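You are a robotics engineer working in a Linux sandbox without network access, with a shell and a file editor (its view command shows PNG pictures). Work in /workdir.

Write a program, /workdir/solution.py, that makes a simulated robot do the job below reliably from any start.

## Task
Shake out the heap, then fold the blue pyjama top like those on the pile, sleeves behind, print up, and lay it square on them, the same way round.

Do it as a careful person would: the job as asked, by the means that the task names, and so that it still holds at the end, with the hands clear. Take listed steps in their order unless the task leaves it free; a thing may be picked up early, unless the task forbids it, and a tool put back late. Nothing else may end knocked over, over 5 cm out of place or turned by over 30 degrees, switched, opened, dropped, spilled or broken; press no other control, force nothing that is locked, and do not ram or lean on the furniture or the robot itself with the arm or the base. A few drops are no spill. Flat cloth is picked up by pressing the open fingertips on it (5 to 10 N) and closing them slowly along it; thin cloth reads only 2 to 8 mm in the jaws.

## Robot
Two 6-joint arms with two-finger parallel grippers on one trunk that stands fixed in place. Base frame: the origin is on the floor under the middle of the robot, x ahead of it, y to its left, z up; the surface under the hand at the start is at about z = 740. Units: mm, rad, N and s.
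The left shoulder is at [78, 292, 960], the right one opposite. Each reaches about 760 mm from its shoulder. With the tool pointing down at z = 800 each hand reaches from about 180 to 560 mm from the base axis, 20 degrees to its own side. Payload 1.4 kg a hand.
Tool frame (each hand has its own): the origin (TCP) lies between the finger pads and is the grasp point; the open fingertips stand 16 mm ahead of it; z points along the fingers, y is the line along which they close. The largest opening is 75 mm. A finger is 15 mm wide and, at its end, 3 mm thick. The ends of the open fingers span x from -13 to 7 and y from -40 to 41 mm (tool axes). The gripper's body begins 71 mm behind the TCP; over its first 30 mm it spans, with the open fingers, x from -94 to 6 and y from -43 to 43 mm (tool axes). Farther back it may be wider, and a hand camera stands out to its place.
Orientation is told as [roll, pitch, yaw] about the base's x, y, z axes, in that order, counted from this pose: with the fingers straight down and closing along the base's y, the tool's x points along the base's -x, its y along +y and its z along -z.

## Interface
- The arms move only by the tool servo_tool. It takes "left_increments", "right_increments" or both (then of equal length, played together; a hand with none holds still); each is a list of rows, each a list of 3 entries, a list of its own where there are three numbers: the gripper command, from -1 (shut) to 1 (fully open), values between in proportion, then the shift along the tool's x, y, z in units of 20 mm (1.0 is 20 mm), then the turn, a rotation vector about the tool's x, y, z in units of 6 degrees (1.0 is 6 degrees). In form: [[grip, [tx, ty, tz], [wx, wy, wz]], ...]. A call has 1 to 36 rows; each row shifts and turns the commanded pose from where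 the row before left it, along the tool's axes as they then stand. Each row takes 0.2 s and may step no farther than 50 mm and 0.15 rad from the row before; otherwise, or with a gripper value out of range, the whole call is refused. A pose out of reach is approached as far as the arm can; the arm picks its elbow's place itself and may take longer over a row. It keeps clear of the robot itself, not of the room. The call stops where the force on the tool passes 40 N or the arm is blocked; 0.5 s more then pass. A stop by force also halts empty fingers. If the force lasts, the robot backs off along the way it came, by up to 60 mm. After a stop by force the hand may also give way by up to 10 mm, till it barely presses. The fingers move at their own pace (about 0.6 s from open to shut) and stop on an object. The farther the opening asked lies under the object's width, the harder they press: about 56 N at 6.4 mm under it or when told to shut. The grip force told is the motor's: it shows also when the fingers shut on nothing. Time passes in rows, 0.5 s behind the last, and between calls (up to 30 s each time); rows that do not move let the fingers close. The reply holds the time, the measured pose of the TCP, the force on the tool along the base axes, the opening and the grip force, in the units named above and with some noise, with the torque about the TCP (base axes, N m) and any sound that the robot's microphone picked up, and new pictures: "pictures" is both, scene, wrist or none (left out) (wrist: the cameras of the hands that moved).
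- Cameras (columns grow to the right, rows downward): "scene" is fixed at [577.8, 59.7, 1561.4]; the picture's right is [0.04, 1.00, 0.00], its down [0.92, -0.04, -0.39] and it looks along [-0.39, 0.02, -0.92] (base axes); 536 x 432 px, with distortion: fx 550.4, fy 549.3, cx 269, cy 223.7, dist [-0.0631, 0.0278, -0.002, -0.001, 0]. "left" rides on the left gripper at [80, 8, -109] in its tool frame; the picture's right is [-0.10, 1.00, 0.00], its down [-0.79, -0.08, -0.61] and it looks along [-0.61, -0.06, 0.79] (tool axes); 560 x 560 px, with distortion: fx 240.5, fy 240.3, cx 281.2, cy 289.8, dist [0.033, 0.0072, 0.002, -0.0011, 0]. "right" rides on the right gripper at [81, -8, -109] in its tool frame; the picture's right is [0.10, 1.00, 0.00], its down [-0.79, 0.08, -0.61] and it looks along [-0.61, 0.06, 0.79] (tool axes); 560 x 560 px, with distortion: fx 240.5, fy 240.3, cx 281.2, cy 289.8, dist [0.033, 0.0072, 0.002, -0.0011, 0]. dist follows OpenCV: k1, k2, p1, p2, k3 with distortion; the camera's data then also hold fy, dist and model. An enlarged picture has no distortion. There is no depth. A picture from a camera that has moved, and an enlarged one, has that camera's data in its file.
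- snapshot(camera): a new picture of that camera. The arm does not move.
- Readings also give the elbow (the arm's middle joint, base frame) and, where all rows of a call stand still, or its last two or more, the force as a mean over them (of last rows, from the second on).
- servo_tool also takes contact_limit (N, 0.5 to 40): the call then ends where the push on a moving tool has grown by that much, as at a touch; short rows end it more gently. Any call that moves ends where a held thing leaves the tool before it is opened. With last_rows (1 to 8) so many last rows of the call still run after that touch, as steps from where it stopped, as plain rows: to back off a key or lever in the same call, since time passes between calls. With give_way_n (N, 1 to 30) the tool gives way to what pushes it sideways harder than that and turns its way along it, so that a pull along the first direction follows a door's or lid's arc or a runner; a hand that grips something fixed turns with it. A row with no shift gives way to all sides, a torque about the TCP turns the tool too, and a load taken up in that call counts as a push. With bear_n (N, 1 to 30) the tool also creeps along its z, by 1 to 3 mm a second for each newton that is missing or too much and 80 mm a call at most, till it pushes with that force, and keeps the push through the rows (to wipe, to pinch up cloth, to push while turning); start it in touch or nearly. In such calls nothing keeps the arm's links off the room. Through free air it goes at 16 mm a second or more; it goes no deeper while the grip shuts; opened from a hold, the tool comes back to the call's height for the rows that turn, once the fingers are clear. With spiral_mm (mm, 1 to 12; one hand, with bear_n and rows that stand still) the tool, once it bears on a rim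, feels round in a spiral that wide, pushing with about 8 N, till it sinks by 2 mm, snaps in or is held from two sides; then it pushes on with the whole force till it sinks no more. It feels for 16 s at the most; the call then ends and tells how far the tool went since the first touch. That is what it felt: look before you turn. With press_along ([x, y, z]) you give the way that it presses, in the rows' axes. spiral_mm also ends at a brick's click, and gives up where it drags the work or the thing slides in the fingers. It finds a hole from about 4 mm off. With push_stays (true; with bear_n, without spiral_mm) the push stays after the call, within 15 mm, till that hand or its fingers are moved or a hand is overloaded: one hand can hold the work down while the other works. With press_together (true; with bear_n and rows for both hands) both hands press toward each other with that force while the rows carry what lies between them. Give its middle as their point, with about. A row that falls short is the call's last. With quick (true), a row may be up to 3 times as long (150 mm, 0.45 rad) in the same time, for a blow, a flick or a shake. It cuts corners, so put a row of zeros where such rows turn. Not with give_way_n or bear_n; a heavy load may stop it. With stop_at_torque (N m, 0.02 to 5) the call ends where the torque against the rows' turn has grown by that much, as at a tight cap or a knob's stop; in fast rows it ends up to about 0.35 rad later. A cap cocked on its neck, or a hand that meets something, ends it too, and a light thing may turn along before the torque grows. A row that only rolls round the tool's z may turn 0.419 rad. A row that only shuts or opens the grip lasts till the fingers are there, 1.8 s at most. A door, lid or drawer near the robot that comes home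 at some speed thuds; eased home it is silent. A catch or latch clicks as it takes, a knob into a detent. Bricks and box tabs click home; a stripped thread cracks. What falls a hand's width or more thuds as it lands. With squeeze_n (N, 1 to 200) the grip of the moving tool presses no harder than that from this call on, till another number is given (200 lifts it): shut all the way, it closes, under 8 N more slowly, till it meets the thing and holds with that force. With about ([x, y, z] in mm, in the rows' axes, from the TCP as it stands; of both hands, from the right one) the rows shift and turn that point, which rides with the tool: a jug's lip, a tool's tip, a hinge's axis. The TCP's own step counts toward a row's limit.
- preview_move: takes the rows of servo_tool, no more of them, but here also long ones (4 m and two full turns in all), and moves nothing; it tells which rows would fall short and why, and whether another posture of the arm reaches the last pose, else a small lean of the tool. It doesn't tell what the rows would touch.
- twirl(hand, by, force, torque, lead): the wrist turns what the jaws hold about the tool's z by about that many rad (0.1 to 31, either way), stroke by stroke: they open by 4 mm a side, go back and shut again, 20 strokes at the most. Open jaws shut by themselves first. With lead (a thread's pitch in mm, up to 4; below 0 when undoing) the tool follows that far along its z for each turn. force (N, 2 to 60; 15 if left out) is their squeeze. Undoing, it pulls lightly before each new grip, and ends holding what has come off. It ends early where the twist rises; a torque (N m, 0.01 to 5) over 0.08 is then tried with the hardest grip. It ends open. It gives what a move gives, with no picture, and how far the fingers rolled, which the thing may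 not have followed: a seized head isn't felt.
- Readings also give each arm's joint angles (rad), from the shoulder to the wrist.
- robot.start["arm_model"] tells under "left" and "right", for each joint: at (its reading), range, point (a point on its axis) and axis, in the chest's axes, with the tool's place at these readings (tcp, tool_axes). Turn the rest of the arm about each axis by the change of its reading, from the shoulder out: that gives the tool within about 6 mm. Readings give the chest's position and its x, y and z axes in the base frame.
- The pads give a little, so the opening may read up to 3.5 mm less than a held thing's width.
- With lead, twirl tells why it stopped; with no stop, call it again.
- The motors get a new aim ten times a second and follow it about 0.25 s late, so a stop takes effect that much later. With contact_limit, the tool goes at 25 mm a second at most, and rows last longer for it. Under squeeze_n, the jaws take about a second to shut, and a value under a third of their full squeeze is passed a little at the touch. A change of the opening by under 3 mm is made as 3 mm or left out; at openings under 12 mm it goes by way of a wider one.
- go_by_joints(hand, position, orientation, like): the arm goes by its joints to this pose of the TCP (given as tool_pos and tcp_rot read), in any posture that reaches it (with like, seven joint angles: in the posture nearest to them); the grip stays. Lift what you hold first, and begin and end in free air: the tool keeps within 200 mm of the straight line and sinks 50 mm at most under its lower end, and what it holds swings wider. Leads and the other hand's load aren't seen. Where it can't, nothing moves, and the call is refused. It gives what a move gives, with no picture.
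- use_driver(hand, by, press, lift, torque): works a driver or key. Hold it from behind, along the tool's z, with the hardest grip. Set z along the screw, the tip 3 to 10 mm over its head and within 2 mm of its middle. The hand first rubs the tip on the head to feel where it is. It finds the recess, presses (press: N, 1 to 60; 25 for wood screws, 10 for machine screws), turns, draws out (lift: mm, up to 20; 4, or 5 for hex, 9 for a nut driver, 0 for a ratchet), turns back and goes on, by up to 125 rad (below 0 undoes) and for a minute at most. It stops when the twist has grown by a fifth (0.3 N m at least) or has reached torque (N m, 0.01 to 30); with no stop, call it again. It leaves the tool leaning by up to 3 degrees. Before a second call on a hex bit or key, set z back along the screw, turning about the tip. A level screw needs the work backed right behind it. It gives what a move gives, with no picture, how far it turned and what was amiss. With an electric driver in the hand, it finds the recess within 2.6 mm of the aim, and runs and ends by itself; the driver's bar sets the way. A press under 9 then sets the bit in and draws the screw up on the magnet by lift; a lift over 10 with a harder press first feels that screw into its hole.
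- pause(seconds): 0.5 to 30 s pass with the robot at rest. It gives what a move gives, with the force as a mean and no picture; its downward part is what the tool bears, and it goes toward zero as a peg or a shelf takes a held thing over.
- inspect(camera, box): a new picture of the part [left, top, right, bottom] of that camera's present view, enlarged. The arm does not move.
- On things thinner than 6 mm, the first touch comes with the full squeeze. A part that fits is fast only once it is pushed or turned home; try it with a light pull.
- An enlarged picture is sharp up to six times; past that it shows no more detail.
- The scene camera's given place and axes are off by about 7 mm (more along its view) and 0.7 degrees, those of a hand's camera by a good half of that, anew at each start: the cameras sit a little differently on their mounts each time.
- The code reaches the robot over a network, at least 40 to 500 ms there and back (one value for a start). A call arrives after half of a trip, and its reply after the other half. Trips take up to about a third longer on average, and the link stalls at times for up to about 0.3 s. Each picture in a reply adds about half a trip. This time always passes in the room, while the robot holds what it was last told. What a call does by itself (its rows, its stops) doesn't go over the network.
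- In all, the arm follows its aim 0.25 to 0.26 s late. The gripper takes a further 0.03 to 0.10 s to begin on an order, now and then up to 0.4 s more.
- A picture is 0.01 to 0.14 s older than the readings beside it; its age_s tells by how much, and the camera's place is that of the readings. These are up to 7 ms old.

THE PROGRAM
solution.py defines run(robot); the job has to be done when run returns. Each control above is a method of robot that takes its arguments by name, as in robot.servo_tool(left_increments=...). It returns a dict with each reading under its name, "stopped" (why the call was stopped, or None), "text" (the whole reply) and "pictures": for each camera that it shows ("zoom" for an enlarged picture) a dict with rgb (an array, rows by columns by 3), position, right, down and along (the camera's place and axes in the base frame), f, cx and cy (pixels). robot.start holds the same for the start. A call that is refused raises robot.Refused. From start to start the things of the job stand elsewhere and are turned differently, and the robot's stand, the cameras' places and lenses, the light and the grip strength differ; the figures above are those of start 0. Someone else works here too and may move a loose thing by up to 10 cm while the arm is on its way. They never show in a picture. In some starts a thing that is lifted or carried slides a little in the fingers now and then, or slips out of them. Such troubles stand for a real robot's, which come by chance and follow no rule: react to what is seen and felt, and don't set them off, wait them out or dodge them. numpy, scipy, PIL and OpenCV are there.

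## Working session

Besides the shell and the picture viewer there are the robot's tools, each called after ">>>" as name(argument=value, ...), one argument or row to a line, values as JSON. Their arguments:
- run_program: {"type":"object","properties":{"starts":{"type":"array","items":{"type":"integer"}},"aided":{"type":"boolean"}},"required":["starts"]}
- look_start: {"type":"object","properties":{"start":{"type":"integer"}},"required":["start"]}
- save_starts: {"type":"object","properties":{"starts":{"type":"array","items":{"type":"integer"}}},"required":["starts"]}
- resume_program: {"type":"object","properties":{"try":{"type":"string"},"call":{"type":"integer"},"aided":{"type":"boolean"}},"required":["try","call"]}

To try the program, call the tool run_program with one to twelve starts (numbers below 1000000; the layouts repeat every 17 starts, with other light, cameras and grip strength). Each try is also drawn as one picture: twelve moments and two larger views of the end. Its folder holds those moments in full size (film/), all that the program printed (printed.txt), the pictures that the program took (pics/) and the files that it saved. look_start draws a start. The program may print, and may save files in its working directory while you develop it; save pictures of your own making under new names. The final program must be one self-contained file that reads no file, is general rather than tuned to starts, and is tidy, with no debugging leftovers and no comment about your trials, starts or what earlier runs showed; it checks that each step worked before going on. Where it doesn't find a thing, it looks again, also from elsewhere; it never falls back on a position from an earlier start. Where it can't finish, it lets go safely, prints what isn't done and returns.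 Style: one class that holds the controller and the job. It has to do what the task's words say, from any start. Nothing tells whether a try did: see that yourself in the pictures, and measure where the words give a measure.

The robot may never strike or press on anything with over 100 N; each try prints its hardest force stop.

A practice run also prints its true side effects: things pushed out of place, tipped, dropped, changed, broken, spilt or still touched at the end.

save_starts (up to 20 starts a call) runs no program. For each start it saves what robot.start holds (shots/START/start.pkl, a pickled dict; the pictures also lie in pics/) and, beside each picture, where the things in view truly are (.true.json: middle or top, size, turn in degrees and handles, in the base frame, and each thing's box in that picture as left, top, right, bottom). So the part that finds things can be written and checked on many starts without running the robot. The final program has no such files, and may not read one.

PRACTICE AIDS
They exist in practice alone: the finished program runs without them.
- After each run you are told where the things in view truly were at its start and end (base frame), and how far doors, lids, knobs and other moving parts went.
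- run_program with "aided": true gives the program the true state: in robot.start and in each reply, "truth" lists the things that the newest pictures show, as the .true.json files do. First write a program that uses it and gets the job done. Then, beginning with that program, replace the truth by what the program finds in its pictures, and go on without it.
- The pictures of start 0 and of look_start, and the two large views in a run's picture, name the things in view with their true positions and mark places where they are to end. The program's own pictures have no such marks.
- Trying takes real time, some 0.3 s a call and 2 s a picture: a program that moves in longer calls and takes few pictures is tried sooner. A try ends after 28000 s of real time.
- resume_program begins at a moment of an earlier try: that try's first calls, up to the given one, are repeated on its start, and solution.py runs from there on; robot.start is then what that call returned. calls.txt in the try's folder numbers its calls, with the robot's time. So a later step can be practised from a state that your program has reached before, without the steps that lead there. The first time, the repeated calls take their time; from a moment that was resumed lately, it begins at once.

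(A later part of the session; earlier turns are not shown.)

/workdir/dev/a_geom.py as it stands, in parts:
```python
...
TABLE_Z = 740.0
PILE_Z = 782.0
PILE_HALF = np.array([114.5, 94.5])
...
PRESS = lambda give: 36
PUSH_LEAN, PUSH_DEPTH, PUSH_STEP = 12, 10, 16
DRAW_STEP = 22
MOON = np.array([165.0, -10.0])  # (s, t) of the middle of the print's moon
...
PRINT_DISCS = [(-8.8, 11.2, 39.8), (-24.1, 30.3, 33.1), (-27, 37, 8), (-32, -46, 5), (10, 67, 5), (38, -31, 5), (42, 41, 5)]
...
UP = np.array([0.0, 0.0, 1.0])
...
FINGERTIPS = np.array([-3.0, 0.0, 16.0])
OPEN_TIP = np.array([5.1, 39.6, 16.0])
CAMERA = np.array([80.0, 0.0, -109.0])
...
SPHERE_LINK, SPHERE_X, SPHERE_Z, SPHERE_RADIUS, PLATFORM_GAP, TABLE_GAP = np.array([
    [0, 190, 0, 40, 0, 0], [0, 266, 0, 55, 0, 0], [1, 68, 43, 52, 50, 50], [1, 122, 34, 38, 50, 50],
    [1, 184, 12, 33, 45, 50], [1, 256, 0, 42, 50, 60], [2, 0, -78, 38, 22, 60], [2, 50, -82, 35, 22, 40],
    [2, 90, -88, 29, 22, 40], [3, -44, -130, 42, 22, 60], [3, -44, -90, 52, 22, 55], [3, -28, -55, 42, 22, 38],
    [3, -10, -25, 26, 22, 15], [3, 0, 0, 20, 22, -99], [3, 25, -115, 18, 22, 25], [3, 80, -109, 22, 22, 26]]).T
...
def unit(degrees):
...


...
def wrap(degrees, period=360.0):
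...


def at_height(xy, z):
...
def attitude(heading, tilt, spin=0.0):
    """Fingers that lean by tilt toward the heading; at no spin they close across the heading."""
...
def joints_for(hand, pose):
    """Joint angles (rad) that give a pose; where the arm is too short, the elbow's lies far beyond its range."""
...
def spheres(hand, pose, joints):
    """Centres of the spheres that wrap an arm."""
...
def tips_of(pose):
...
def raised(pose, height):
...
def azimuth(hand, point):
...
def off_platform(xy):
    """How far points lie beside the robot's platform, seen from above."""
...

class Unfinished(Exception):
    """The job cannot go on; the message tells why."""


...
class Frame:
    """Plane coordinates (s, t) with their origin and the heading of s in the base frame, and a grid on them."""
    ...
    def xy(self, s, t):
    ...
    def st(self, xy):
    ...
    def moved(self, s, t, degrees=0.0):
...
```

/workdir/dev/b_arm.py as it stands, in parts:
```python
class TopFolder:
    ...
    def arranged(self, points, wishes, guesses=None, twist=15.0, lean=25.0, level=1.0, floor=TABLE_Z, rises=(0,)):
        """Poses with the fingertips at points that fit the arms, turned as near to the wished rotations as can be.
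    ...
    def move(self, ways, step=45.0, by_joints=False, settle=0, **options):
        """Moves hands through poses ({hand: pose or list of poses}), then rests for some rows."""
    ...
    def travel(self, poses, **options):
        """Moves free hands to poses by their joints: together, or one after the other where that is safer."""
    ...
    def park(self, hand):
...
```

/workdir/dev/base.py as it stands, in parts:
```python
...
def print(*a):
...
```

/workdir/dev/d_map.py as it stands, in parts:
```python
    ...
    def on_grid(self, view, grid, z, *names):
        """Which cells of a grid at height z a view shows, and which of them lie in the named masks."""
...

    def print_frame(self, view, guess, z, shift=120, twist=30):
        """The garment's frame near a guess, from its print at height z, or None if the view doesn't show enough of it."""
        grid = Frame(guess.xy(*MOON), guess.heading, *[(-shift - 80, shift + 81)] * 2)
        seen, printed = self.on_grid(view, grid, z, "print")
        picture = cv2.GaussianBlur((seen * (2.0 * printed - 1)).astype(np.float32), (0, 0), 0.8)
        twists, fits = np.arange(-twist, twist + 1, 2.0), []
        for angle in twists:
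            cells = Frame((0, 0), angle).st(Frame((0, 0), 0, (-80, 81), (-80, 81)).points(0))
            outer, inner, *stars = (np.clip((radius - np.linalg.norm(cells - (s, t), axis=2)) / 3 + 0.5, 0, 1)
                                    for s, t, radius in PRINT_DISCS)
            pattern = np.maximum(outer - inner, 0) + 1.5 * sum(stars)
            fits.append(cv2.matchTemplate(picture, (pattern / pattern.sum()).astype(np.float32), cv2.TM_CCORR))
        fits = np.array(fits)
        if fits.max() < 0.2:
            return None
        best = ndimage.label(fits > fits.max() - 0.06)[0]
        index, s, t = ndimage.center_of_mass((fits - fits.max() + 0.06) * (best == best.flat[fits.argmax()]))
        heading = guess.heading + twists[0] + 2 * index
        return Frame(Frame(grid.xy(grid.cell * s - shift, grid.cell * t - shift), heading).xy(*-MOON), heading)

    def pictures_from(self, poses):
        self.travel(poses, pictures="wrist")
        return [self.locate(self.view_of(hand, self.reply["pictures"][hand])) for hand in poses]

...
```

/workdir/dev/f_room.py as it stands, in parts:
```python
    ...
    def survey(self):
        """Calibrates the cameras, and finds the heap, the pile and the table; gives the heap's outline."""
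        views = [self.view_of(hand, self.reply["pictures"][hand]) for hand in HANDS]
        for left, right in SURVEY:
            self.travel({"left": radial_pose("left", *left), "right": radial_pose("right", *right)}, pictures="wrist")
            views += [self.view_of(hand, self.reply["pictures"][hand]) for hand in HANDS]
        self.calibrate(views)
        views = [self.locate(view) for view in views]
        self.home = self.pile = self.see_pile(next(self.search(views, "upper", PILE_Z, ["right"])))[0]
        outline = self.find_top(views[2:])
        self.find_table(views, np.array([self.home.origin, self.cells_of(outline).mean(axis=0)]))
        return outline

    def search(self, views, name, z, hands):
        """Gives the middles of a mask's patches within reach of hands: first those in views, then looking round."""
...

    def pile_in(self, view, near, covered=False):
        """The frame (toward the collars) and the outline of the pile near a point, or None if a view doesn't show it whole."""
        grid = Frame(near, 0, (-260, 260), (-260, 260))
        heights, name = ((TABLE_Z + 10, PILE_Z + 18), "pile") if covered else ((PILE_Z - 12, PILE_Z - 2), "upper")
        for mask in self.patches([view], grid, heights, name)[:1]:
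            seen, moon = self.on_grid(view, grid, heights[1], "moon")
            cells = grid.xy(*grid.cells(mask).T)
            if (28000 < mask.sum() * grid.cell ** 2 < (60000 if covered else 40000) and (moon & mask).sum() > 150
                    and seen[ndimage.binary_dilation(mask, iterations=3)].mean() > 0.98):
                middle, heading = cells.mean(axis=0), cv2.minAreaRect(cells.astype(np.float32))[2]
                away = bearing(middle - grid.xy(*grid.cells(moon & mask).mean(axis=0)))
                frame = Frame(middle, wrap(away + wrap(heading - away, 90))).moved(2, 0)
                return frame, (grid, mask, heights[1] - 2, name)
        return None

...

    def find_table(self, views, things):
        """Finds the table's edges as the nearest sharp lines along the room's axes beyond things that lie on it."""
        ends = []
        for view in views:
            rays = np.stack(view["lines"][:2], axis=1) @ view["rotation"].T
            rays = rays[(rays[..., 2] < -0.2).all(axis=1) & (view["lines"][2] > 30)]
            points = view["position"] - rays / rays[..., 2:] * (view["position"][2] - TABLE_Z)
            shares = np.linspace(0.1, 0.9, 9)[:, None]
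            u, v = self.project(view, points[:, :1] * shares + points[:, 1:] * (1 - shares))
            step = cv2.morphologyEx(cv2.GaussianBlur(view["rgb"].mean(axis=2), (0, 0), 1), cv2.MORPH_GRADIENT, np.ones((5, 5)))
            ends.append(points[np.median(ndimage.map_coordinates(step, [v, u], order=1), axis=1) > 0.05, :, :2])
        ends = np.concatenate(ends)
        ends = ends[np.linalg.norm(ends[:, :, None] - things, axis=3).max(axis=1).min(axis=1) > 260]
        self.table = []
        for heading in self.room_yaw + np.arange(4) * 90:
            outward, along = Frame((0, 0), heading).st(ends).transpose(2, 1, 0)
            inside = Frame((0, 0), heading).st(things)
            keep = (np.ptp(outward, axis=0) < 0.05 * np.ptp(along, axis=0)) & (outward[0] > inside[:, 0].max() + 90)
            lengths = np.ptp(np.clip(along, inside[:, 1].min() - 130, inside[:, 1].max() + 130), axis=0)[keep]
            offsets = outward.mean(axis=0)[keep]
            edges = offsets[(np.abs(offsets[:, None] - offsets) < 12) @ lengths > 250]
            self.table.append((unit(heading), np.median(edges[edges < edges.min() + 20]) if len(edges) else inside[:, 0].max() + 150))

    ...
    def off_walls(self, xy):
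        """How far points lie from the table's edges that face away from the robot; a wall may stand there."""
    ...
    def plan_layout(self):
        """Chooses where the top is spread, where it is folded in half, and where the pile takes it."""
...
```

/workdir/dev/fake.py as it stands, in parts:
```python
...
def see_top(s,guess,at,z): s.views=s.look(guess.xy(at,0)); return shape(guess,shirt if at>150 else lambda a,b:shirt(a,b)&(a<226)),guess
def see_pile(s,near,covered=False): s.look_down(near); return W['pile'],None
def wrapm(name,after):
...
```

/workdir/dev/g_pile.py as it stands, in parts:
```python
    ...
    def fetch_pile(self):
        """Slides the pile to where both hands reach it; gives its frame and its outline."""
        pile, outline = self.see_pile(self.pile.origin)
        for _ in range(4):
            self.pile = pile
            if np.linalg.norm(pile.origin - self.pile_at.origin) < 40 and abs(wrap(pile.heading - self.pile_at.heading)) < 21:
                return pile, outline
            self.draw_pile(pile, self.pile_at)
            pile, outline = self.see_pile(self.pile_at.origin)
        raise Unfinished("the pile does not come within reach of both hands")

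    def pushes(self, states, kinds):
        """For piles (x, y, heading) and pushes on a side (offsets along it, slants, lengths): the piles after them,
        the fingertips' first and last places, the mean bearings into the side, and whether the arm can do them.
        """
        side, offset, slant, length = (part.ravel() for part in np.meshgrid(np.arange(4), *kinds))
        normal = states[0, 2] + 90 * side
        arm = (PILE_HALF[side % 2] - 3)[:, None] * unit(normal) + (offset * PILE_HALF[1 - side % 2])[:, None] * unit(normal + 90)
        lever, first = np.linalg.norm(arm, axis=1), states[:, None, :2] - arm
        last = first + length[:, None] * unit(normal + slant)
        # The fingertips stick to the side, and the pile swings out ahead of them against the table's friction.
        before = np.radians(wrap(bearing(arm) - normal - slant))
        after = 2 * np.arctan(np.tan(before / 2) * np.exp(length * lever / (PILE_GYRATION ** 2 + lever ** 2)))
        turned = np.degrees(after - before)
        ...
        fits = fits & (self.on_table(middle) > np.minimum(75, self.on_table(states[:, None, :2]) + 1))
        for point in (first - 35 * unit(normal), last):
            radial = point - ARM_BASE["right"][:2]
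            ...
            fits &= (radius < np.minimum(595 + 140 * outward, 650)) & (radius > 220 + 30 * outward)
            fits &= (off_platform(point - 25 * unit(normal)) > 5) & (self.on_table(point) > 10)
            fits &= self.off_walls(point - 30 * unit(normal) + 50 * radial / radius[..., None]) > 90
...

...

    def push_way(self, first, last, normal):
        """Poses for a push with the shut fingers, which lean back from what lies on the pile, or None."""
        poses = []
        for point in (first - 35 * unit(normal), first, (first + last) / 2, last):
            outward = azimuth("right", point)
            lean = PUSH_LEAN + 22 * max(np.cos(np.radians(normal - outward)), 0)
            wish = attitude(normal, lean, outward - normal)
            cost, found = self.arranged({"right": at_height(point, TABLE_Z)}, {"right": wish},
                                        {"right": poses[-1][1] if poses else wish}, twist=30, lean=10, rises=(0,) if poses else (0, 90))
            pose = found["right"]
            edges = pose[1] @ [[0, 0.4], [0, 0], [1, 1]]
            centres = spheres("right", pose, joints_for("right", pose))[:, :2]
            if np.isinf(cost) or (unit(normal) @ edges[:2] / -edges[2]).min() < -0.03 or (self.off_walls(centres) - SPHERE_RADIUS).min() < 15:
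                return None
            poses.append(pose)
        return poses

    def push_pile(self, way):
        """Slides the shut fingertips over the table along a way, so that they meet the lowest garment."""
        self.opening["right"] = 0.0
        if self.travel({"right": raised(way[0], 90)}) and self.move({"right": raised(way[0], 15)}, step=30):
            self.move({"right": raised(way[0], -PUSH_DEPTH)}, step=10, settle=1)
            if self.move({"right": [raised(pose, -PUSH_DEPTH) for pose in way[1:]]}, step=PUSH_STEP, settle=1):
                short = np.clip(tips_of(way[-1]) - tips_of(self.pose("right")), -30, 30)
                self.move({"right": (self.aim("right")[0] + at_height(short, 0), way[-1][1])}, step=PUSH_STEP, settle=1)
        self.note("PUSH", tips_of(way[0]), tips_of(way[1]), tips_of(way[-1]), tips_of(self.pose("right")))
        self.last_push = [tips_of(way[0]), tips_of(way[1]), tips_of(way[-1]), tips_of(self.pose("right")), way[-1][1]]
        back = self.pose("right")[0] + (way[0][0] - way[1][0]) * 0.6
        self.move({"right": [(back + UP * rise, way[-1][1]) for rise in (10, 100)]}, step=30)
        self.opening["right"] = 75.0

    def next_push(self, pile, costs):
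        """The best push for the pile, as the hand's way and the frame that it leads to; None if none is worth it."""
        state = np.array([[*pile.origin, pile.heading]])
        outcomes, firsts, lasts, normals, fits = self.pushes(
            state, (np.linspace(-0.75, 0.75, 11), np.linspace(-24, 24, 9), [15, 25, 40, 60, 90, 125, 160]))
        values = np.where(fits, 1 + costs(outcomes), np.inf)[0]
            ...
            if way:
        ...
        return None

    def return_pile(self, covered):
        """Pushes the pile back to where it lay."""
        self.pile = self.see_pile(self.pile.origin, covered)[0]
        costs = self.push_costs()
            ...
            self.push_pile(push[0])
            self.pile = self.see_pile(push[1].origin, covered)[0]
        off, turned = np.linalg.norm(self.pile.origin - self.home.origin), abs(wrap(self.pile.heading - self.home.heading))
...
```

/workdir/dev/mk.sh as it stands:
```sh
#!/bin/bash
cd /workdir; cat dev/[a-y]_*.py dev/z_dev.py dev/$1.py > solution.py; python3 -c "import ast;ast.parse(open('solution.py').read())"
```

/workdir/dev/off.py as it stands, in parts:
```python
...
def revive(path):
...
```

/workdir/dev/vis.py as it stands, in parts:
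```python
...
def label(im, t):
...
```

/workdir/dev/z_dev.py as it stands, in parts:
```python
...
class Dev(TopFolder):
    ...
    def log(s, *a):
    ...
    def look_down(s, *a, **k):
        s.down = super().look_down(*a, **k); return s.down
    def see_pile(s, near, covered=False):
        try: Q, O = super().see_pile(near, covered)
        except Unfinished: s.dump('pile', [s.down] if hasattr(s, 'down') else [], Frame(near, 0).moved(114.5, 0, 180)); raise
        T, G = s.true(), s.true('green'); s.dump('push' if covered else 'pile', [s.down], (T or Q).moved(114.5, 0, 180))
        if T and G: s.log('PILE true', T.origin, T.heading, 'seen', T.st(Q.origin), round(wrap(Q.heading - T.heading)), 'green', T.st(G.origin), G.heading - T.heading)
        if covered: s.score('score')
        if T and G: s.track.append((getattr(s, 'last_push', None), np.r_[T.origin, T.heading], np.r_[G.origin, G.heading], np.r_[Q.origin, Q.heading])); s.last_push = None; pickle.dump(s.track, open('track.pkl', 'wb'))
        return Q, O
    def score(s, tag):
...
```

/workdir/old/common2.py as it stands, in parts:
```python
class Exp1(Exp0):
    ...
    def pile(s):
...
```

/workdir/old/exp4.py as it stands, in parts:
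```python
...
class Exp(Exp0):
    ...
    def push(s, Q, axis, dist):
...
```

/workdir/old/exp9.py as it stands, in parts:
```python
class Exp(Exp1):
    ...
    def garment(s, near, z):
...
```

View /workdir/tmp/a.png

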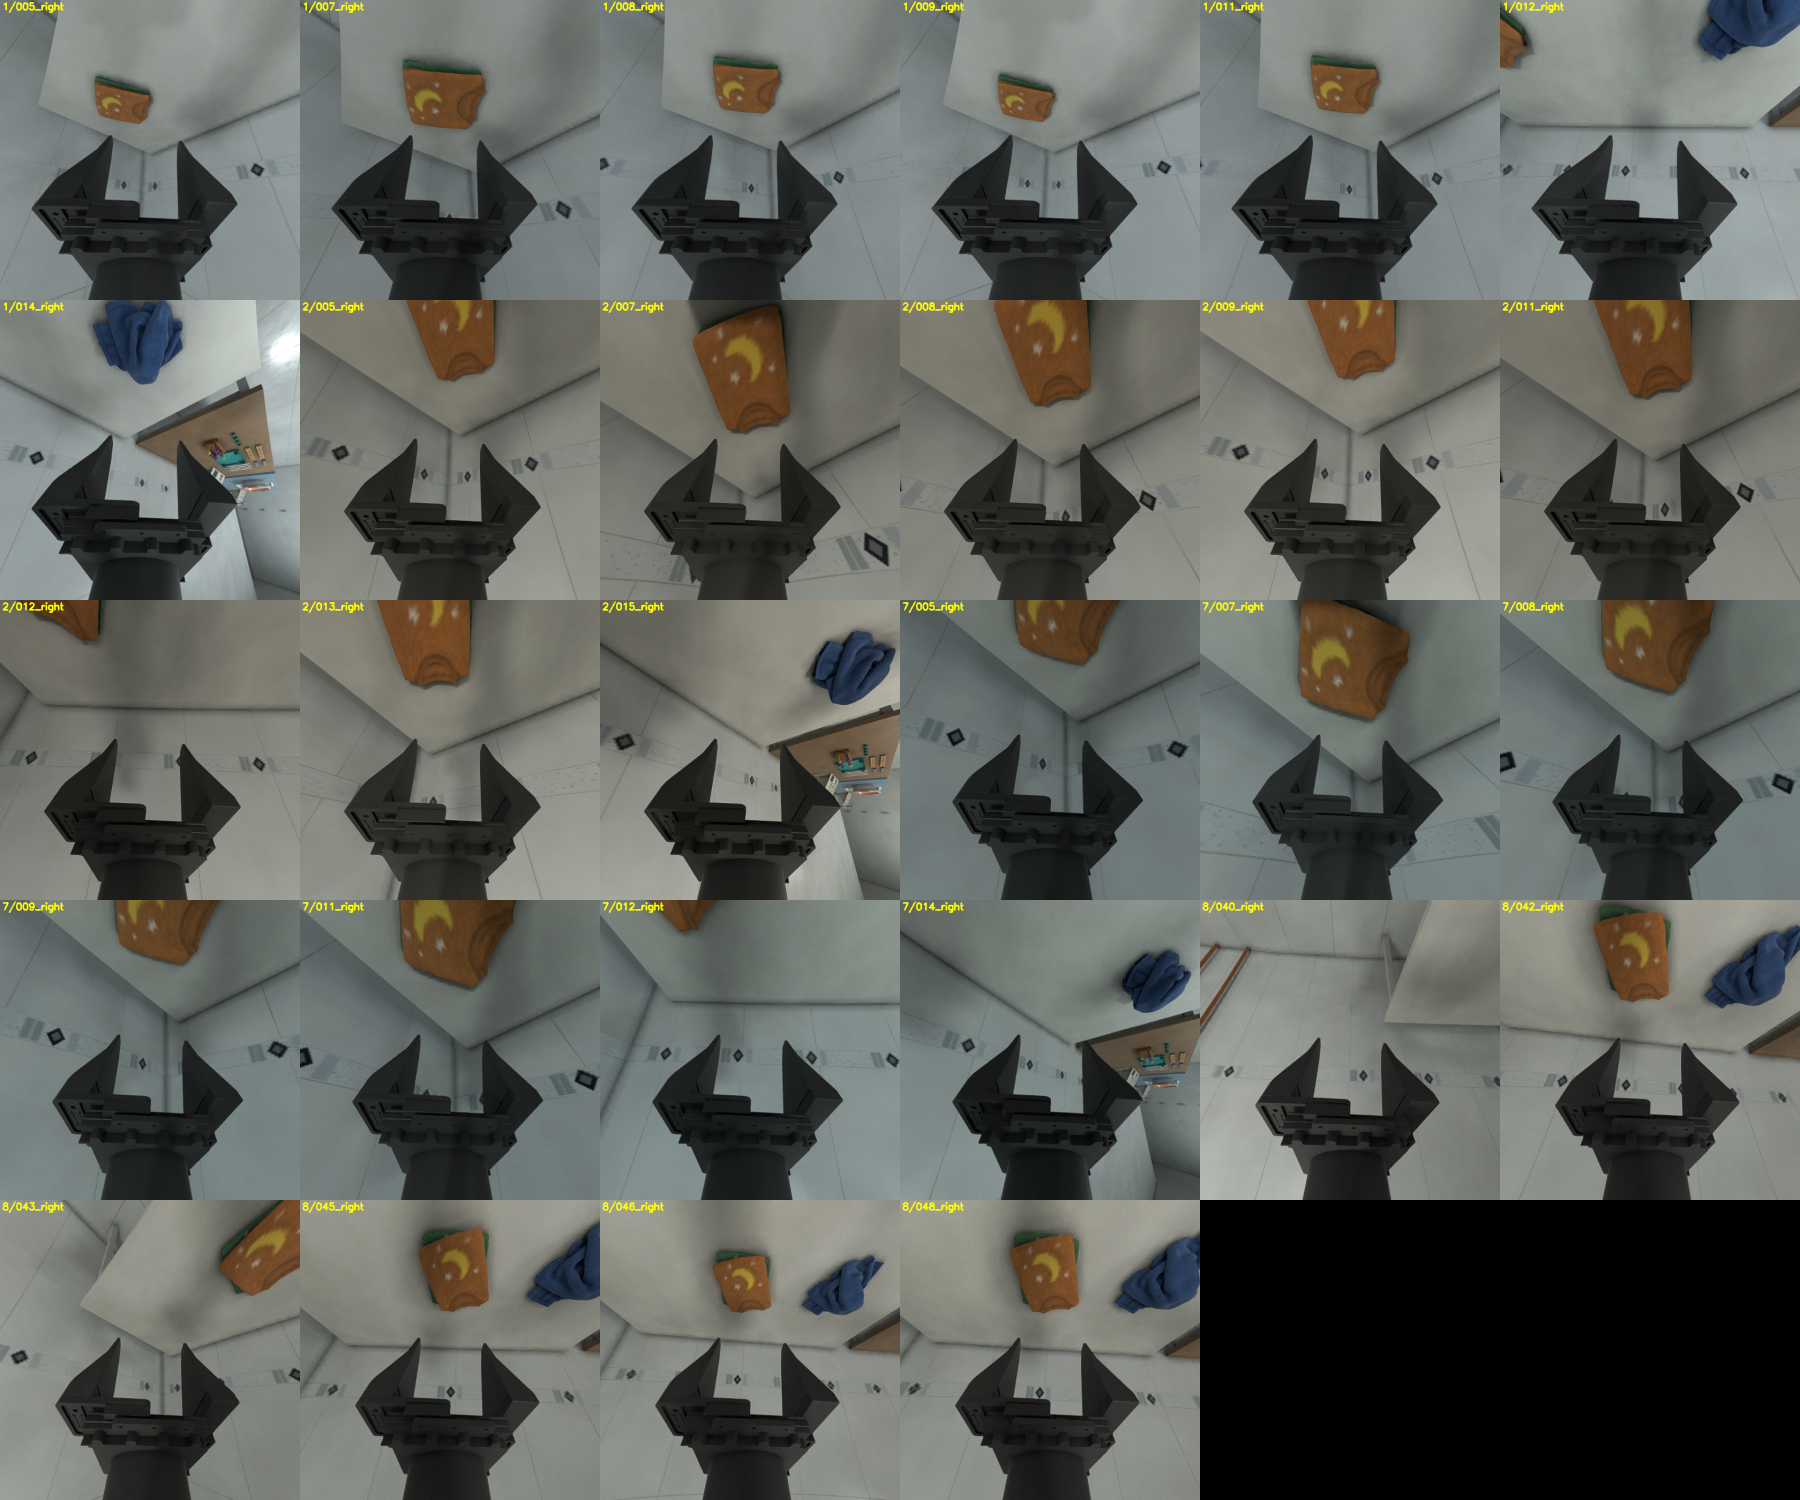

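```bash
cd /workdir && python3 - <<'E'
p='dev/d_map.py'; s=open(p).read()
a=s.index('    def print_frame('); b=s.index('    def pictures_from(')
s=s[:a]+'''    def match(self, view, name, heights, pattern, guess, shift, twist):
        """How well a pattern fits a mask at all of some heights near a guessed frame, and the frame where it fits best."""
        size = pattern.s[-1]
        grid = guess.grid(*[(-shift - size, shift + size + 1)] * 2)
        seen, inside = np.all([self.on_grid(view, grid, z, name) for z in heights], axis=0)
        picture = cv2.GaussianBlur((seen * (2.0 * inside - 1)).astype(np.float32), (0, 0), 0.8)
        fits = np.array([cv2.matchTemplate(picture, pattern.turned(angle), cv2.TM_CCORR) for angle in range(-twist, twist + 1, 2)])
        peak = np.maximum(fits - fits.max() + 0.06, 0)
        labels = ndimage.label(peak)[0]
        angle, s, t = ndimage.center_of_mass(peak * (labels == labels.flat[fits.argmax()]))
        return fits.max(), guess.moved(grid.cell * s - shift, grid.cell * t - shift, 2 * angle - twist)

    def print_frame(self, view, guess, z, shift=120, twist=30):
        """The garment's frame near a guess, from its print at height z, or None if the view doesn't show enough of it."""
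        score, frame = self.match(view, "print", [z], PRINT, guess.moved(*MOON), shift, twist)
        return frame.moved(*-MOON) if score > 0.2 else None

'''+s[b:]
s=s.replace("size = pattern.s[-1]","size = 2 * (len(pattern) // 2)").replace("""        fits = np.array([cv2.matchTemplate(picture, pattern.turned(angle), cv2.TM_CCORR) for angle in range(-twist, twist + 1, 2)])
""","""        fits = np.array([cv2.matchTemplate(picture, ndimage.rotate(pattern, angle, reshape=False, order=1), cv2.TM_CCORR)
                         for angle in range(-twist, twist + 1, 2)])
""").replace('[z], PRINT,','[z], print_pattern(),')
open(p,'w').write(s)

p='dev/a_geom.py'; s=open(p).read()
s=s.replace('''class Unfinished(''','''def print_pattern():
    """Weights, on cells of 2 mm round the moon's middle, of where the print lies."""
    cells = np.moveaxis(np.mgrid[-80:81:2, -80:81:2], 0, -1)
    outer, inner, *stars = (np.clip((radius - np.linalg.norm(cells - (s, t), axis=2)) / 3 + 0.5, 0, 1)
                            for s, t, radius in PRINT_DISCS)
    pattern = np.maximum(outer - inner, 0) + 1.5 * sum(stars)
    return (pattern / pattern.sum()).astype(np.float32)


def box_pattern(half):
    """Weights, on cells of 2 mm, of a rectangle's rim: positive inside its edges and negative outside."""
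    outside = (np.abs(np.moveaxis(np.mgrid[-180:181:2, -180:181:2], 0, -1)) - half).max(axis=2)
    pattern = -np.tanh(outside / 3) * (np.abs(outside) < 26)
    return (pattern / np.abs(pattern).sum()).astype(np.float32)


class Unfinished(''')
s=s.replace("PUSH_LEAN, PUSH_DEPTH, PUSH_STEP = 12, 10, 16","PUSH_LEAN, PUSH_Z, PUSH_STEP = 14, 751, 16")
open(p,'w').write(s)

p='dev/f_room.py'; s=open(p).read()
a=s.index('    def pile_in('); b=s.index('    def find_table(')
s=s[:a]+'''    def pile_in(self, view, near, covered):
        """The frame (toward the collars) of the pile near a point, or None if a view doesn't show enough of it."""
        name, heights, half = (("pile", (TABLE_Z + 10, PILE_Z + 18), (110, 92)) if covered else
                               ("upper", (PILE_Z - 12, PILE_Z - 2), (104, 85)))
        frame = Frame(near, 0)
        for shift, twist in ((120, 90), (20, 16)):
            score, frame = self.match(view, name, heights, box_pattern(half), frame, shift, twist)
        grid = frame.grid((-100, 100), (-80, 80))
        moon = grid.cells(self.on_grid(view, grid, heights[1], "moon")[1])
        self.note("pile score", round(float(score), 2), len(moon))
        if score < 0.5 or len(moon) < 100:
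            return None
        frame = frame.moved(0, 0, 180 * (moon[:, 0].mean() > 0)).moved(2, 0)
        return Frame(frame.origin, wrap(frame.heading))

    def see_pile(self, near, covered=False, hand="right"):
        """The pile's frame, seen from above; looks again, and then round the table, if it isn't near a point."""
        view = self.look_down(near, hand)
        others = self.search([view], "top" if covered else "upper", PILE_Z, [hand])
        while not (found := self.pile_in(view, near, covered)):
            near = next(others)
            view = self.look_down(near, hand)
        return found

'''+s[b:]
s=s.replace('PILE_Z, ["right"])))[0]','PILE_Z, ["right"])))')
open(p,'w').write(s)

p='dev/g_pile.py'; s=open(p).read()
s=s.replace("pile, outline = self.see_pile(","pile = self.see_pile(").replace("return pile, outline","return pile").replace("; gives its frame and its outline",", and gives its frame").replace(", covered)[0]",", covered)")
a=s.index('    def push_way('); b=s.index('    def next_push(')
s=s[:a]+'''    def push_way(self, first, last, normal):
        """Poses for a push with the shut fingers, whose faces lean back from what lies above their tips, or None."""
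        poses, count = [], int(np.linalg.norm(last - first) / 32) + 2
        for point in [first - 40 * unit(normal), first - 20 * unit(normal), *np.linspace(first, last, count)]:
            outward = azimuth("right", point)
            slant = (FINGER_SLANTS @ unit(normal - outward)).max()
            wish = attitude(normal, PUSH_LEAN + slant, outward - normal)
            cost, found = self.arranged({"right": at_height(point, PUSH_Z)}, {"right": wish},
                                        {"right": poses[-1][1] if poses else wish}, twist=30, lean=8, rises=(0,) if poses else (0, 90))
            pose = found["right"]
            edges = np.c_[np.tan(np.radians(FINGER_SLANTS)), np.ones(4)] @ pose[1].T
            centres = spheres("right", pose, joints_for("right", pose))[:, :2]
            if (np.isinf(cost) or (edges[:, :2] @ unit(normal) / edges[:, 2]).max() > 0.03
                    or (self.off_walls(centres) - SPHERE_RADIUS).min() < 15):
                return None
            poses.append(pose)
        return poses

    def push_pile(self, way):
        """Moves the shut fingertips along a way, kept clear of the table and low enough to meet the lowest garment."""
        self.opening["right"] = 0.0
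        if self.travel({"right": raised(way[0], 90)}) and self.move({"right": raised(way[0], 2)}, step=25, settle=1):
            lag, heights = np.zeros(3), []
            for position, rotation in way[1:] + way[-1:]:
                if not self.move({"right": (position - lag, rotation)}, step=PUSH_STEP):
                    break
                off = self.pose("right")[0] - position
                lag = np.clip(lag + off * (0.5, 0.5, 0.9 if off[2] < 0 else 0.7), -16, 16)
                heights.append(round(off[2]))
            self.note("heights", heights)
        self.last_push = [tips_of(way[0]), tips_of(way[2]), tips_of(way[-1]), tips_of(self.pose("right")), way[-1][1]]
        position, rotation = self.pose("right")
        self.move({"right": [(position + (way[0][0] - way[2][0]) * 0.6 + UP * rise, rotation) for rise in (15, 100)]}, step=30)
        self.opening["right"] = 75.0

'''+s[b:]
s=s.replace("(PILE_HALF[side % 2] - 3)","(PILE_HALF[side % 2] + 2)").replace("first - 35 * unit(normal), last)","first - 40 * unit(normal), last)").replace("off_platform(point - 25 * unit(normal)) > 5","off_platform(point - 30 * unit(normal)) > 20")
open(p,'w').write(s)
p='dev/a_geom.py'; s=open(p).read()
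s=s.replace("OPEN_TIP =","FINGER_SLANTS = np.array([[22.0, 12.0], [22.0, -12.0], [0.0, 15.0], [0.0, -15.0]])  # of the shut fingers' edges, about y and x\nOPEN_TIP =")
open(p,'w').write(s)
p='dev/z_dev.py'; s=open(p).read()
s=s.replace("def see_pile(s, near, covered=False):","def see_pile(s, near, covered=False, hand='right'):").replace("Q, O = super().see_pile(near, covered)","Q = super().see_pile(near, covered, hand)").replace("return Q, O","return Q").replace("s.log('PILE true',","s.log('PILE', hand, 'true',")
open(p,'w').write(s)
p='dev/fake.py'; s=open(p).read()
s=s.replace("def see_pile(s,near,covered=False): s.look_down(near); return W['pile'],None","def see_pile(s,near,covered=False,hand='right'): s.look_down(near,hand); return W['pile']")
open(p,'w').write(s)
E
cat > tmp/pt.py <<'E'
exec(open('/workdir/dev/off.py').read())
for f in sorted(glob.glob('runs/024_start*/*_pile.pkl')+glob.glob('runs/025_start[1278]/*_pile.pkl')+glob.glob('runs/024_start*/*_push.pkl')[::3]):
    s,d=revive(f); t=d['truth'].get('orange')
    if not t or not d['views']: continue
    T=Frame(t['centre'],t['yaw']+90); out=[]; s.note=lambda *a:out.append(a[1:]); t0=time.time()
    Q=s.pile_in(d['views'][0],T.origin+(30,-40),'push' in f or ('024' in f and int(f.split('/')[-1][:2])>7))
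    print(f[5:],out,Q and (T.st(Q.origin).round(),round(wrap(Q.heading-T.heading))),round(time.time()-t0,1))
s,d=revive('runs/024_start14/03_flat.pkl'); F=Frame(*d['frame'])
for v in d['views']:
    Q=s.print_frame(v,F.moved(20,10,-12),746); print(F.st(Q.xy(*MOON))-MOON,Q.heading-F.heading)
E
OMP_NUM_THREADS=1 python3 tmp/pt.py
```

```text
024_start11/01_pile.pkl [(0.88, 691)] (array([-2., -5.]), 1) 2.6
024_start11/04_pile.pkl [(0.89, 683)] (array([ 1., -5.]), 1) 2.1
024_start11/05_pile.pkl [(0.9, 696)] (array([6., 0.]), 0) 2.2
024_start11/06_pile.pkl [(0.89, 682)] (array([ 4., -0.]), 0) 1.8
024_start11/07_pile.pkl [(0.9, 709)] (array([ 7., -0.]), -1) 1.9
024_start11/08_pile.pkl [(0.61, 592)] (array([-0., 28.]), 88) 1.9
024_start14/01_pile.pkl [(0.9, 675)] (array([-15.,  -7.]), -2) 1.7
024_start14/04_pile.pkl [(0.91, 667)] (array([-13.,  -6.]), -2) 2.2
024_start14/05_pile.pkl [(0.92, 670)] (array([ 4., -9.]), -2) 1.9
024_start14/08_push.pkl [(0.89, 534)] (array([11., -7.]), -1) 1.8
024_start14/10_push.pkl [(0.9, 531)] (array([12., -8.]), -3) 1.9
024_start14/14_push.pkl [(0.85, 525)] (array([  7., -11.]), -4) 1.8
024_start15/01_pile.pkl [(0.92, 647)] (array([-25., -10.]), 0) 2.3
024_start15/04_pile.pkl [(0.93, 644)] (array([-27.,  -9.]), 1) 1.8
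024_start15/05_pile.pkl [(0.93, 650)] (array([-10., -19.]), 0) 2.0
024_start15/11_push.pkl [(0.93, 607)] (array([  7., -18.]), 3) 1.7
024_start15/13_push.pkl [(0.9, 565)] (array([  5., -21.]), 2) 1.9
024_start15/15_push.pkl [(0.84, 545)] (array([-12., -16.]), 5) 2.1
024_start15/17_push.pkl [(0.84, 527)] (array([-21., -13.]), 6) 1.8
024_start3/01_pile.pkl [(0.92, 695)] (array([ 1., -0.]), 0) 2.1
024_start3/04_pile.pkl [(0.92, 691)] (array([-0., -1.]), 0) 2.3
024_start3/05_pile.pkl [(0.91, 724)] (array([4., 2.]), 0) 1.9
024_start3/08_push.pkl [(0.78, 514)] (array([-8., -3.]), 1) 1.9
024_start3/09_push.pkl [(0.81, 514)] (array([-9., -1.]), 2) 1.6
024_start5/01_pile.pkl [(0.92, 664)] (array([4., 8.]), 1) 1.8
024_start5/04_pile.pkl [(0.93, 648)] (array([4., 8.]), 1) 2.4
024_start5/05_pile.pkl [(0.91, 657)] (array([-8.,  6.]), 1) 1.7
024_start5/10_push.pkl [(0.85, 503)] (array([-16.,  -2.]), 4) 1.6
024_start5/12_push.pkl [(0.72, 486)] (array([-16.,   2.]), 5) 1.6
024_start5/13_pile.pkl [(0.72, 496)] (array([-15.,   5.]), -81) 1.6
024_start6/01_pile.pkl [(0.92, 668)] (array([-1.,  5.]), 0) 1.7
024_start6/04_pile.pkl [(0.9, 664)] (array([-2.,  5.]), 0) 1.7
024_start6/05_pile.pkl [(0.91, 681)] (array([-6.,  5.]), 0) 2.2
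024_start6/12_push.pkl [(0.78, 550)] (array([ 2., -0.]), 5) 2.0
024_start6/14_push.pkl [(0.83, 549)] (array([-3., -3.]), 2) 1.6
024_start6/15_push.pkl [(0.79, 532)] (array([-2., -2.]), 4) 1.8
024_start8/01_pile.pkl [(0.87, 673)] (array([-15.,   2.]), 1) 1.7
024_start8/04_pile.pkl [(0.89, 675)] (array([-15.,   2.]), 1) 1.7
024_start8/05_pile.pkl [(0.91, 697)] (array([-11.,  -9.]), -1) 1.7
024_start8/06_pile.pkl [(0.91, 693)] (array([ -8., -11.]), -1) 1.7
024_start8/10_push.pkl [(0.77, 610)] (array([-10., -12.]), 2) 2.0
024_start8/12_pile.pkl [(0.77, 585)] (array([-13.,  -4.]), 5) 2.1
024_start9/01_pile.pkl [(0.8, 652)] (array([-20.,   9.]), 1) 1.7
025_start1/01_pile.pkl [(0.84, 727)] (array([-2., -2.]), 2) 2.3
025_start2/01_pile.pkl [(0.53, 522)] (array([-4., -1.]), 0) 1.9
025_start7/01_pile.pkl [(0.59, 1045)] (array([4., 3.]), -2) 2.0
025_start8/01_pile.pkl [(0.88, 663)] (array([-17.,   3.]), 1) 1.8
025_start8/02_pile.pkl [(0.87, 675)] (array([-17.,   2.]), 0) 1.6
025_start8/03_pile.pkl [(0.91, 697)] (array([-12., -10.]), 0) 1.7
025_start8/04_pile.pkl [(0.9, 674)] (array([-6., -9.]), 0) 2.2
025_start8/05_pile.pkl [(0.84, 694)] (array([-13.,  -6.]), 1) 1.6
025_start8/06_pile.pkl [(0.85, 669)] (array([-19.,  -1.]), -1) 1.7
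[ 3.9 -0.5] 0.2904994122035305
[-3.9  0.7] -0.11193372646798139
```

```bash
cd /workdir && python3 - <<'E'
p='dev/d_map.py'; s=open(p).read()
a=s.index('        size = 2 * (len(pattern)'); b=s.index('        peak = ')
s=s[:a]+'''        half = len(pattern) // 2
        grid = guess.grid(*[(-shift - 2 * half, shift + 2 * half + 1)] * 2)
        seen, inside = np.all([self.on_grid(view, grid, z, name) for z in heights], axis=0)
        picture = cv2.GaussianBlur((seen * (2.0 * inside - 1)).astype(np.float32), (0, 0), 0.8)
        turned = (cv2.warpAffine(pattern, cv2.getRotationMatrix2D((half, half), angle, 1), pattern.shape)
                  for angle in range(-twist, twist + 1, 2))
        fits = np.array([cv2.matchTemplate(picture, weights, cv2.TM_CCORR) for weights in turned])
'''+s[b:]
open(p,'w').write(s)
p='dev/f_room.py'; s=open(p).read()
a=s.index('    def pile_in('); b=s.index('    def find_table(')
s=s[:a]+'''    def pile_in(self, view, frame, covered):
        """The pile's frame (toward the collars) near a guessed one, or None if a view doesn't show enough of it."""
        name, heights, half = (("pile", (TABLE_Z + 10, PILE_Z + 18), (110, 92)) if covered else
                               ("upper", (PILE_Z - 12, PILE_Z - 2), (104, 85)))
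        for shift, twist in ((120, 44 if covered else 90), (20, 16)):
            score, frame = self.match(view, name, heights, box_pattern(half), frame, shift, twist)
        grid = frame.grid((-100, 100), (-80, 80))
        moon = grid.cells(self.on_grid(view, grid, heights[1], "moon")[1])
        self.note("pile score", round(float(score), 2), len(moon))
        if score < 0.55 or len(moon) < 100:
            return None
        frame = frame.moved(0, 0, 180 * (moon[:, 0].mean() > 0))
        return Frame(frame.origin, wrap(frame.heading))

    def see_pile(self, guess, covered=False, hand="right"):
        """The pile's frame, seen from above; looks again, and then round the table, if it isn't near a guess."""
        view = self.look_down(guess.origin, hand)
        others = self.search([view], "top" if covered else "upper", PILE_Z, [hand])
        while not (found := self.pile_in(view, guess, covered)):
            guess = Frame(next(others), guess.heading)
            view = self.look_down(guess.origin, hand)
        return found

'''+s[b:]
s=s.replace('self.see_pile(next(self.search(views, "upper", PILE_Z, ["right"])))','self.see_pile(Frame(next(self.search(views, "upper", PILE_Z, ["right"])), 0))')
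open(p,'w').write(s)
p='dev/g_pile.py'; s=open(p).read()
s=s.replace("self.see_pile(self.pile.origin","self.see_pile(self.pile").replace("self.see_pile(self.pile_at.origin","self.see_pile(self.pile_at").replace("self.see_pile(push[1].origin","self.see_pile(push[1]")
open(p,'w').write(s)
p='dev/z_dev.py'; s=open(p).read()
s=s.replace("Frame(near, 0).moved(114.5","near.moved(114.5")
open(p,'w').write(s)
p='dev/fake.py'; s=open(p).read()
s=s.replace("s.look_down(near,hand)","s.look_down(near.origin,hand)")
open(p,'w').write(s)
E
sed -i 's/T.origin+(30,-40),/T.moved(30,-40,25),/' tmp/pt.py; OMP_NUM_THREADS=1 python3 tmp/pt.py | tail -12
cat > dev/exp11.py <<'E'
class Exp(Dev):
    def work(s):
        s.survey(); s.plan_layout(); s.park('left')
        s.pile_at = Frame(s.pile_at.origin + (0, -30), s.pile_at.heading)
        s.fetch_pile(); s.return_pile(False); s.park('right')
V = lambda l, d: dict(PUSH_LEAN=l, PUSH_Z=d)
VAR = {3: V(14, 751), 4: V(8, 751), 5: V(14, 751), 6: V(20, 751), 8: V(14, 751), 10: V(20, 753), 11: V(14, 753), 14: V(8, 753), 2: V(14, 751), 7: V(14, 751), 16: V(14, 751), 1: V(14, 751)}
E
dev/mk.sh exp11;(OMP_NUM_THREADS=1 python3 tmp/pushsim.py '[1,2,7,16]' 0 &  OMP_NUM_THREADS=1 python3 tmp/pushsim.py '[3,8,11,5]' 0; wait);  OMP_NUM_THREADS=1 python3 dev/fake.py 3
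```

```text
024_start9/01_pile.pkl [(0.8, 653)] (array([-22.,   9.]), 1) 2.0
025_start1/01_pile.pkl [(0.84, 726)] (array([-4., -2.]), 2) 1.6
025_start2/01_pile.pkl [(0.53, 523)] None 1.7
025_start7/01_pile.pkl [(0.59, 1040)] (array([2., 3.]), -2) 1.5
025_start8/01_pile.pkl [(0.88, 667)] (array([-19.,   3.]), 1) 1.6
025_start8/02_pile.pkl [(0.87, 673)] (array([-19.,   2.]), 1) 1.7
025_start8/03_pile.pkl [(0.91, 693)] (array([-14., -10.]), 0) 1.5
025_start8/04_pile.pkl [(0.9, 675)] (array([-8., -9.]), 0) 1.5
025_start8/05_pile.pkl [(0.84, 691)] (array([-15.,  -6.]), 1) 1.5
025_start8/06_pile.pkl [(0.85, 673)] (array([-21.,  -1.]), -1) 1.7
[ 3.9 -0.5] 0.2908349678238835
[-3.9  0.7] -0.11377715005161804
3 7.1 5 :125>403/-42 :160>251/-38 :160>127/-20 :125>18/2 :25>14/2 end(0) cpu 2
3 7.1 4 :125>390/-38 :160>231/-35 :160>92/-23 :125>7/9 end(0) cpu 2
3 7.1 4 :125>397/-41 :160>240/-36 :125>145/-20 :160>3/1 end(0) cpu 2
8 8.3 6 :160>504/-83 :160>350/-83 :160>226/-64 :160>126/-46 :160>60/-19 :90>10/-4 end(0) cpu 1
8 8.3 7 1:125>476/-96 :160>311/-89 :125>233/-68 :60>256/-54 :160>126/-25 :125>24/-13 :40>13/-2 end(0) cpu 1
8 8.3 5 :160>511/-88 :160>357/-78 :125>268/-63 :160>159/-23 :160>7/-9 end(0) cpu 1
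11 8.5 6 :160>536/-85 :160>377/-77 :125>261/-67 :160>147/-44 :160>32/-15 :60>17/-4 end(0) cpu 2
11 8.5 6 1:160>544/-88 :160>384/-95 :160>266/-71 :160>153/-32 :90>82/-14 :90>9/-6 end(0) cpu 2
11 8.5 6 1:125>502/-87 :160>343/-86 :90>292/-67 :160>172/-43 :160>46/-10 :60>2/0 end(0) cpu 2
5 8.0 5 :125>571/-56 :160>420/-50 :160>275/-45 :160>136/-26 :160>8/-7 end(0) cpu 2
5 8.0 6 :125>568/-55 :160>415/-52 :160>264/-46 :160>131/-18 :125>26/-3 :25>9/-4 end(0) cpu 2
5 8.0 5 :125>565/-54 :160>417/-49 :160>272/-53 :160>132/-37 :160>21/-10 end(0) cpu 2
1 8.5 6 5:90>684/-66 5:160>610/-47 :160>465/-30 :160>302/-20 :160>146/-29 :160>6/-5 end(0) cpu 5
1 8.5 7 5:90>685/-65 5:125>627/-44 :160>458/-38 :160>299/-38 :160>162/-32 :160>46/8 :60>6/-6 end(0) cpu 5
1 8.5 7 4:90>681/-62 4:160>584/-51 :160>436/-41 :160>285/-28 :160>151/-33 :160>28/-9 :40>3/-4 end(0) cpu 5
2 20.3 13 :40>594/-1 2:15>602/-8 3:15>621/-6 3:15>628/-5 4:15>643/-4 4:15>664/-2 :15>679/-0 2:15>682/-2 2:15>690/-6 1:90>731/-20 :15>737/-22 :15>744/-26 :15>745/-27 :15>749/-29 cpu 2
2 20.3 13 :40>590/0 2:15>597/-3 3:15>605/-2 3:15>609/-4 3:15>615/-7 4:15>627/-15 5:15>637/-20 5:25>646/-25 5:25>666/-35 4:90>740/-29 :15>744/-29 :15>747/-31 :15>750/-28 :15>762/-35 cpu 2
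2 20.3 13 :40>590/1 2:15>600/-4 3:15>624/-1 4:15>631/-5 3:15>641/-4 3:15>650/-3 4:15>671/-1 3:15>671/-1 3:15>680/-6 3:15>685/-8 4:15>695/-13 :90>729/-23 1:15>733/-26 :15>740/-25 cpu 2
7 16.7 11 1:125>600/-54 :160>498/-48 7:15>501/-51 3:125>521/-28 :160>399/-1 :125>310/16 :160>184/10 2:125>73/17 9:25>52/13 6:15>42/12 5:40>11/7 end(0) cpu 3
7 16.7 11 :160>600/-52 :160>487/-50 :90>497/-33 :160>413/11 :125>314/21 :160>199/7 3:90>109/9 3:60>55/9 7:15>41/9 8:15>35/9 5:40>15/6 end(0) cpu 3
7 16.7 8 :160>584/-44 :160>479/-40 :160>351/-19 :160>256/10 1:125>152/28 3:15>140/30 4:40>137/19 :160>16/6 end(0) cpu 3
16 17.0 7 :90>609/-41 :160>481/-60 :160>355/-56 :160>212/-38 :160>77/-19 :60>38/-13 :40>2/-9 end(0) cpu 3
16 17.0 8 :90>613/-43 :160>496/-52 :160>374/-59 2:60>414/-54 :125>324/-59 :160>195/-33 :160>53/-20 :90>7/-1 end(0) cpu 3
16 17.0 7 :90>617/-41 :160>498/-58 :160>368/-60 1:60>320/-62 :160>177/-40 :160>56/-10 :60>6/-1 end(0) cpu 3
3 t 75 gap [125.  31.] pushes 4 []
```

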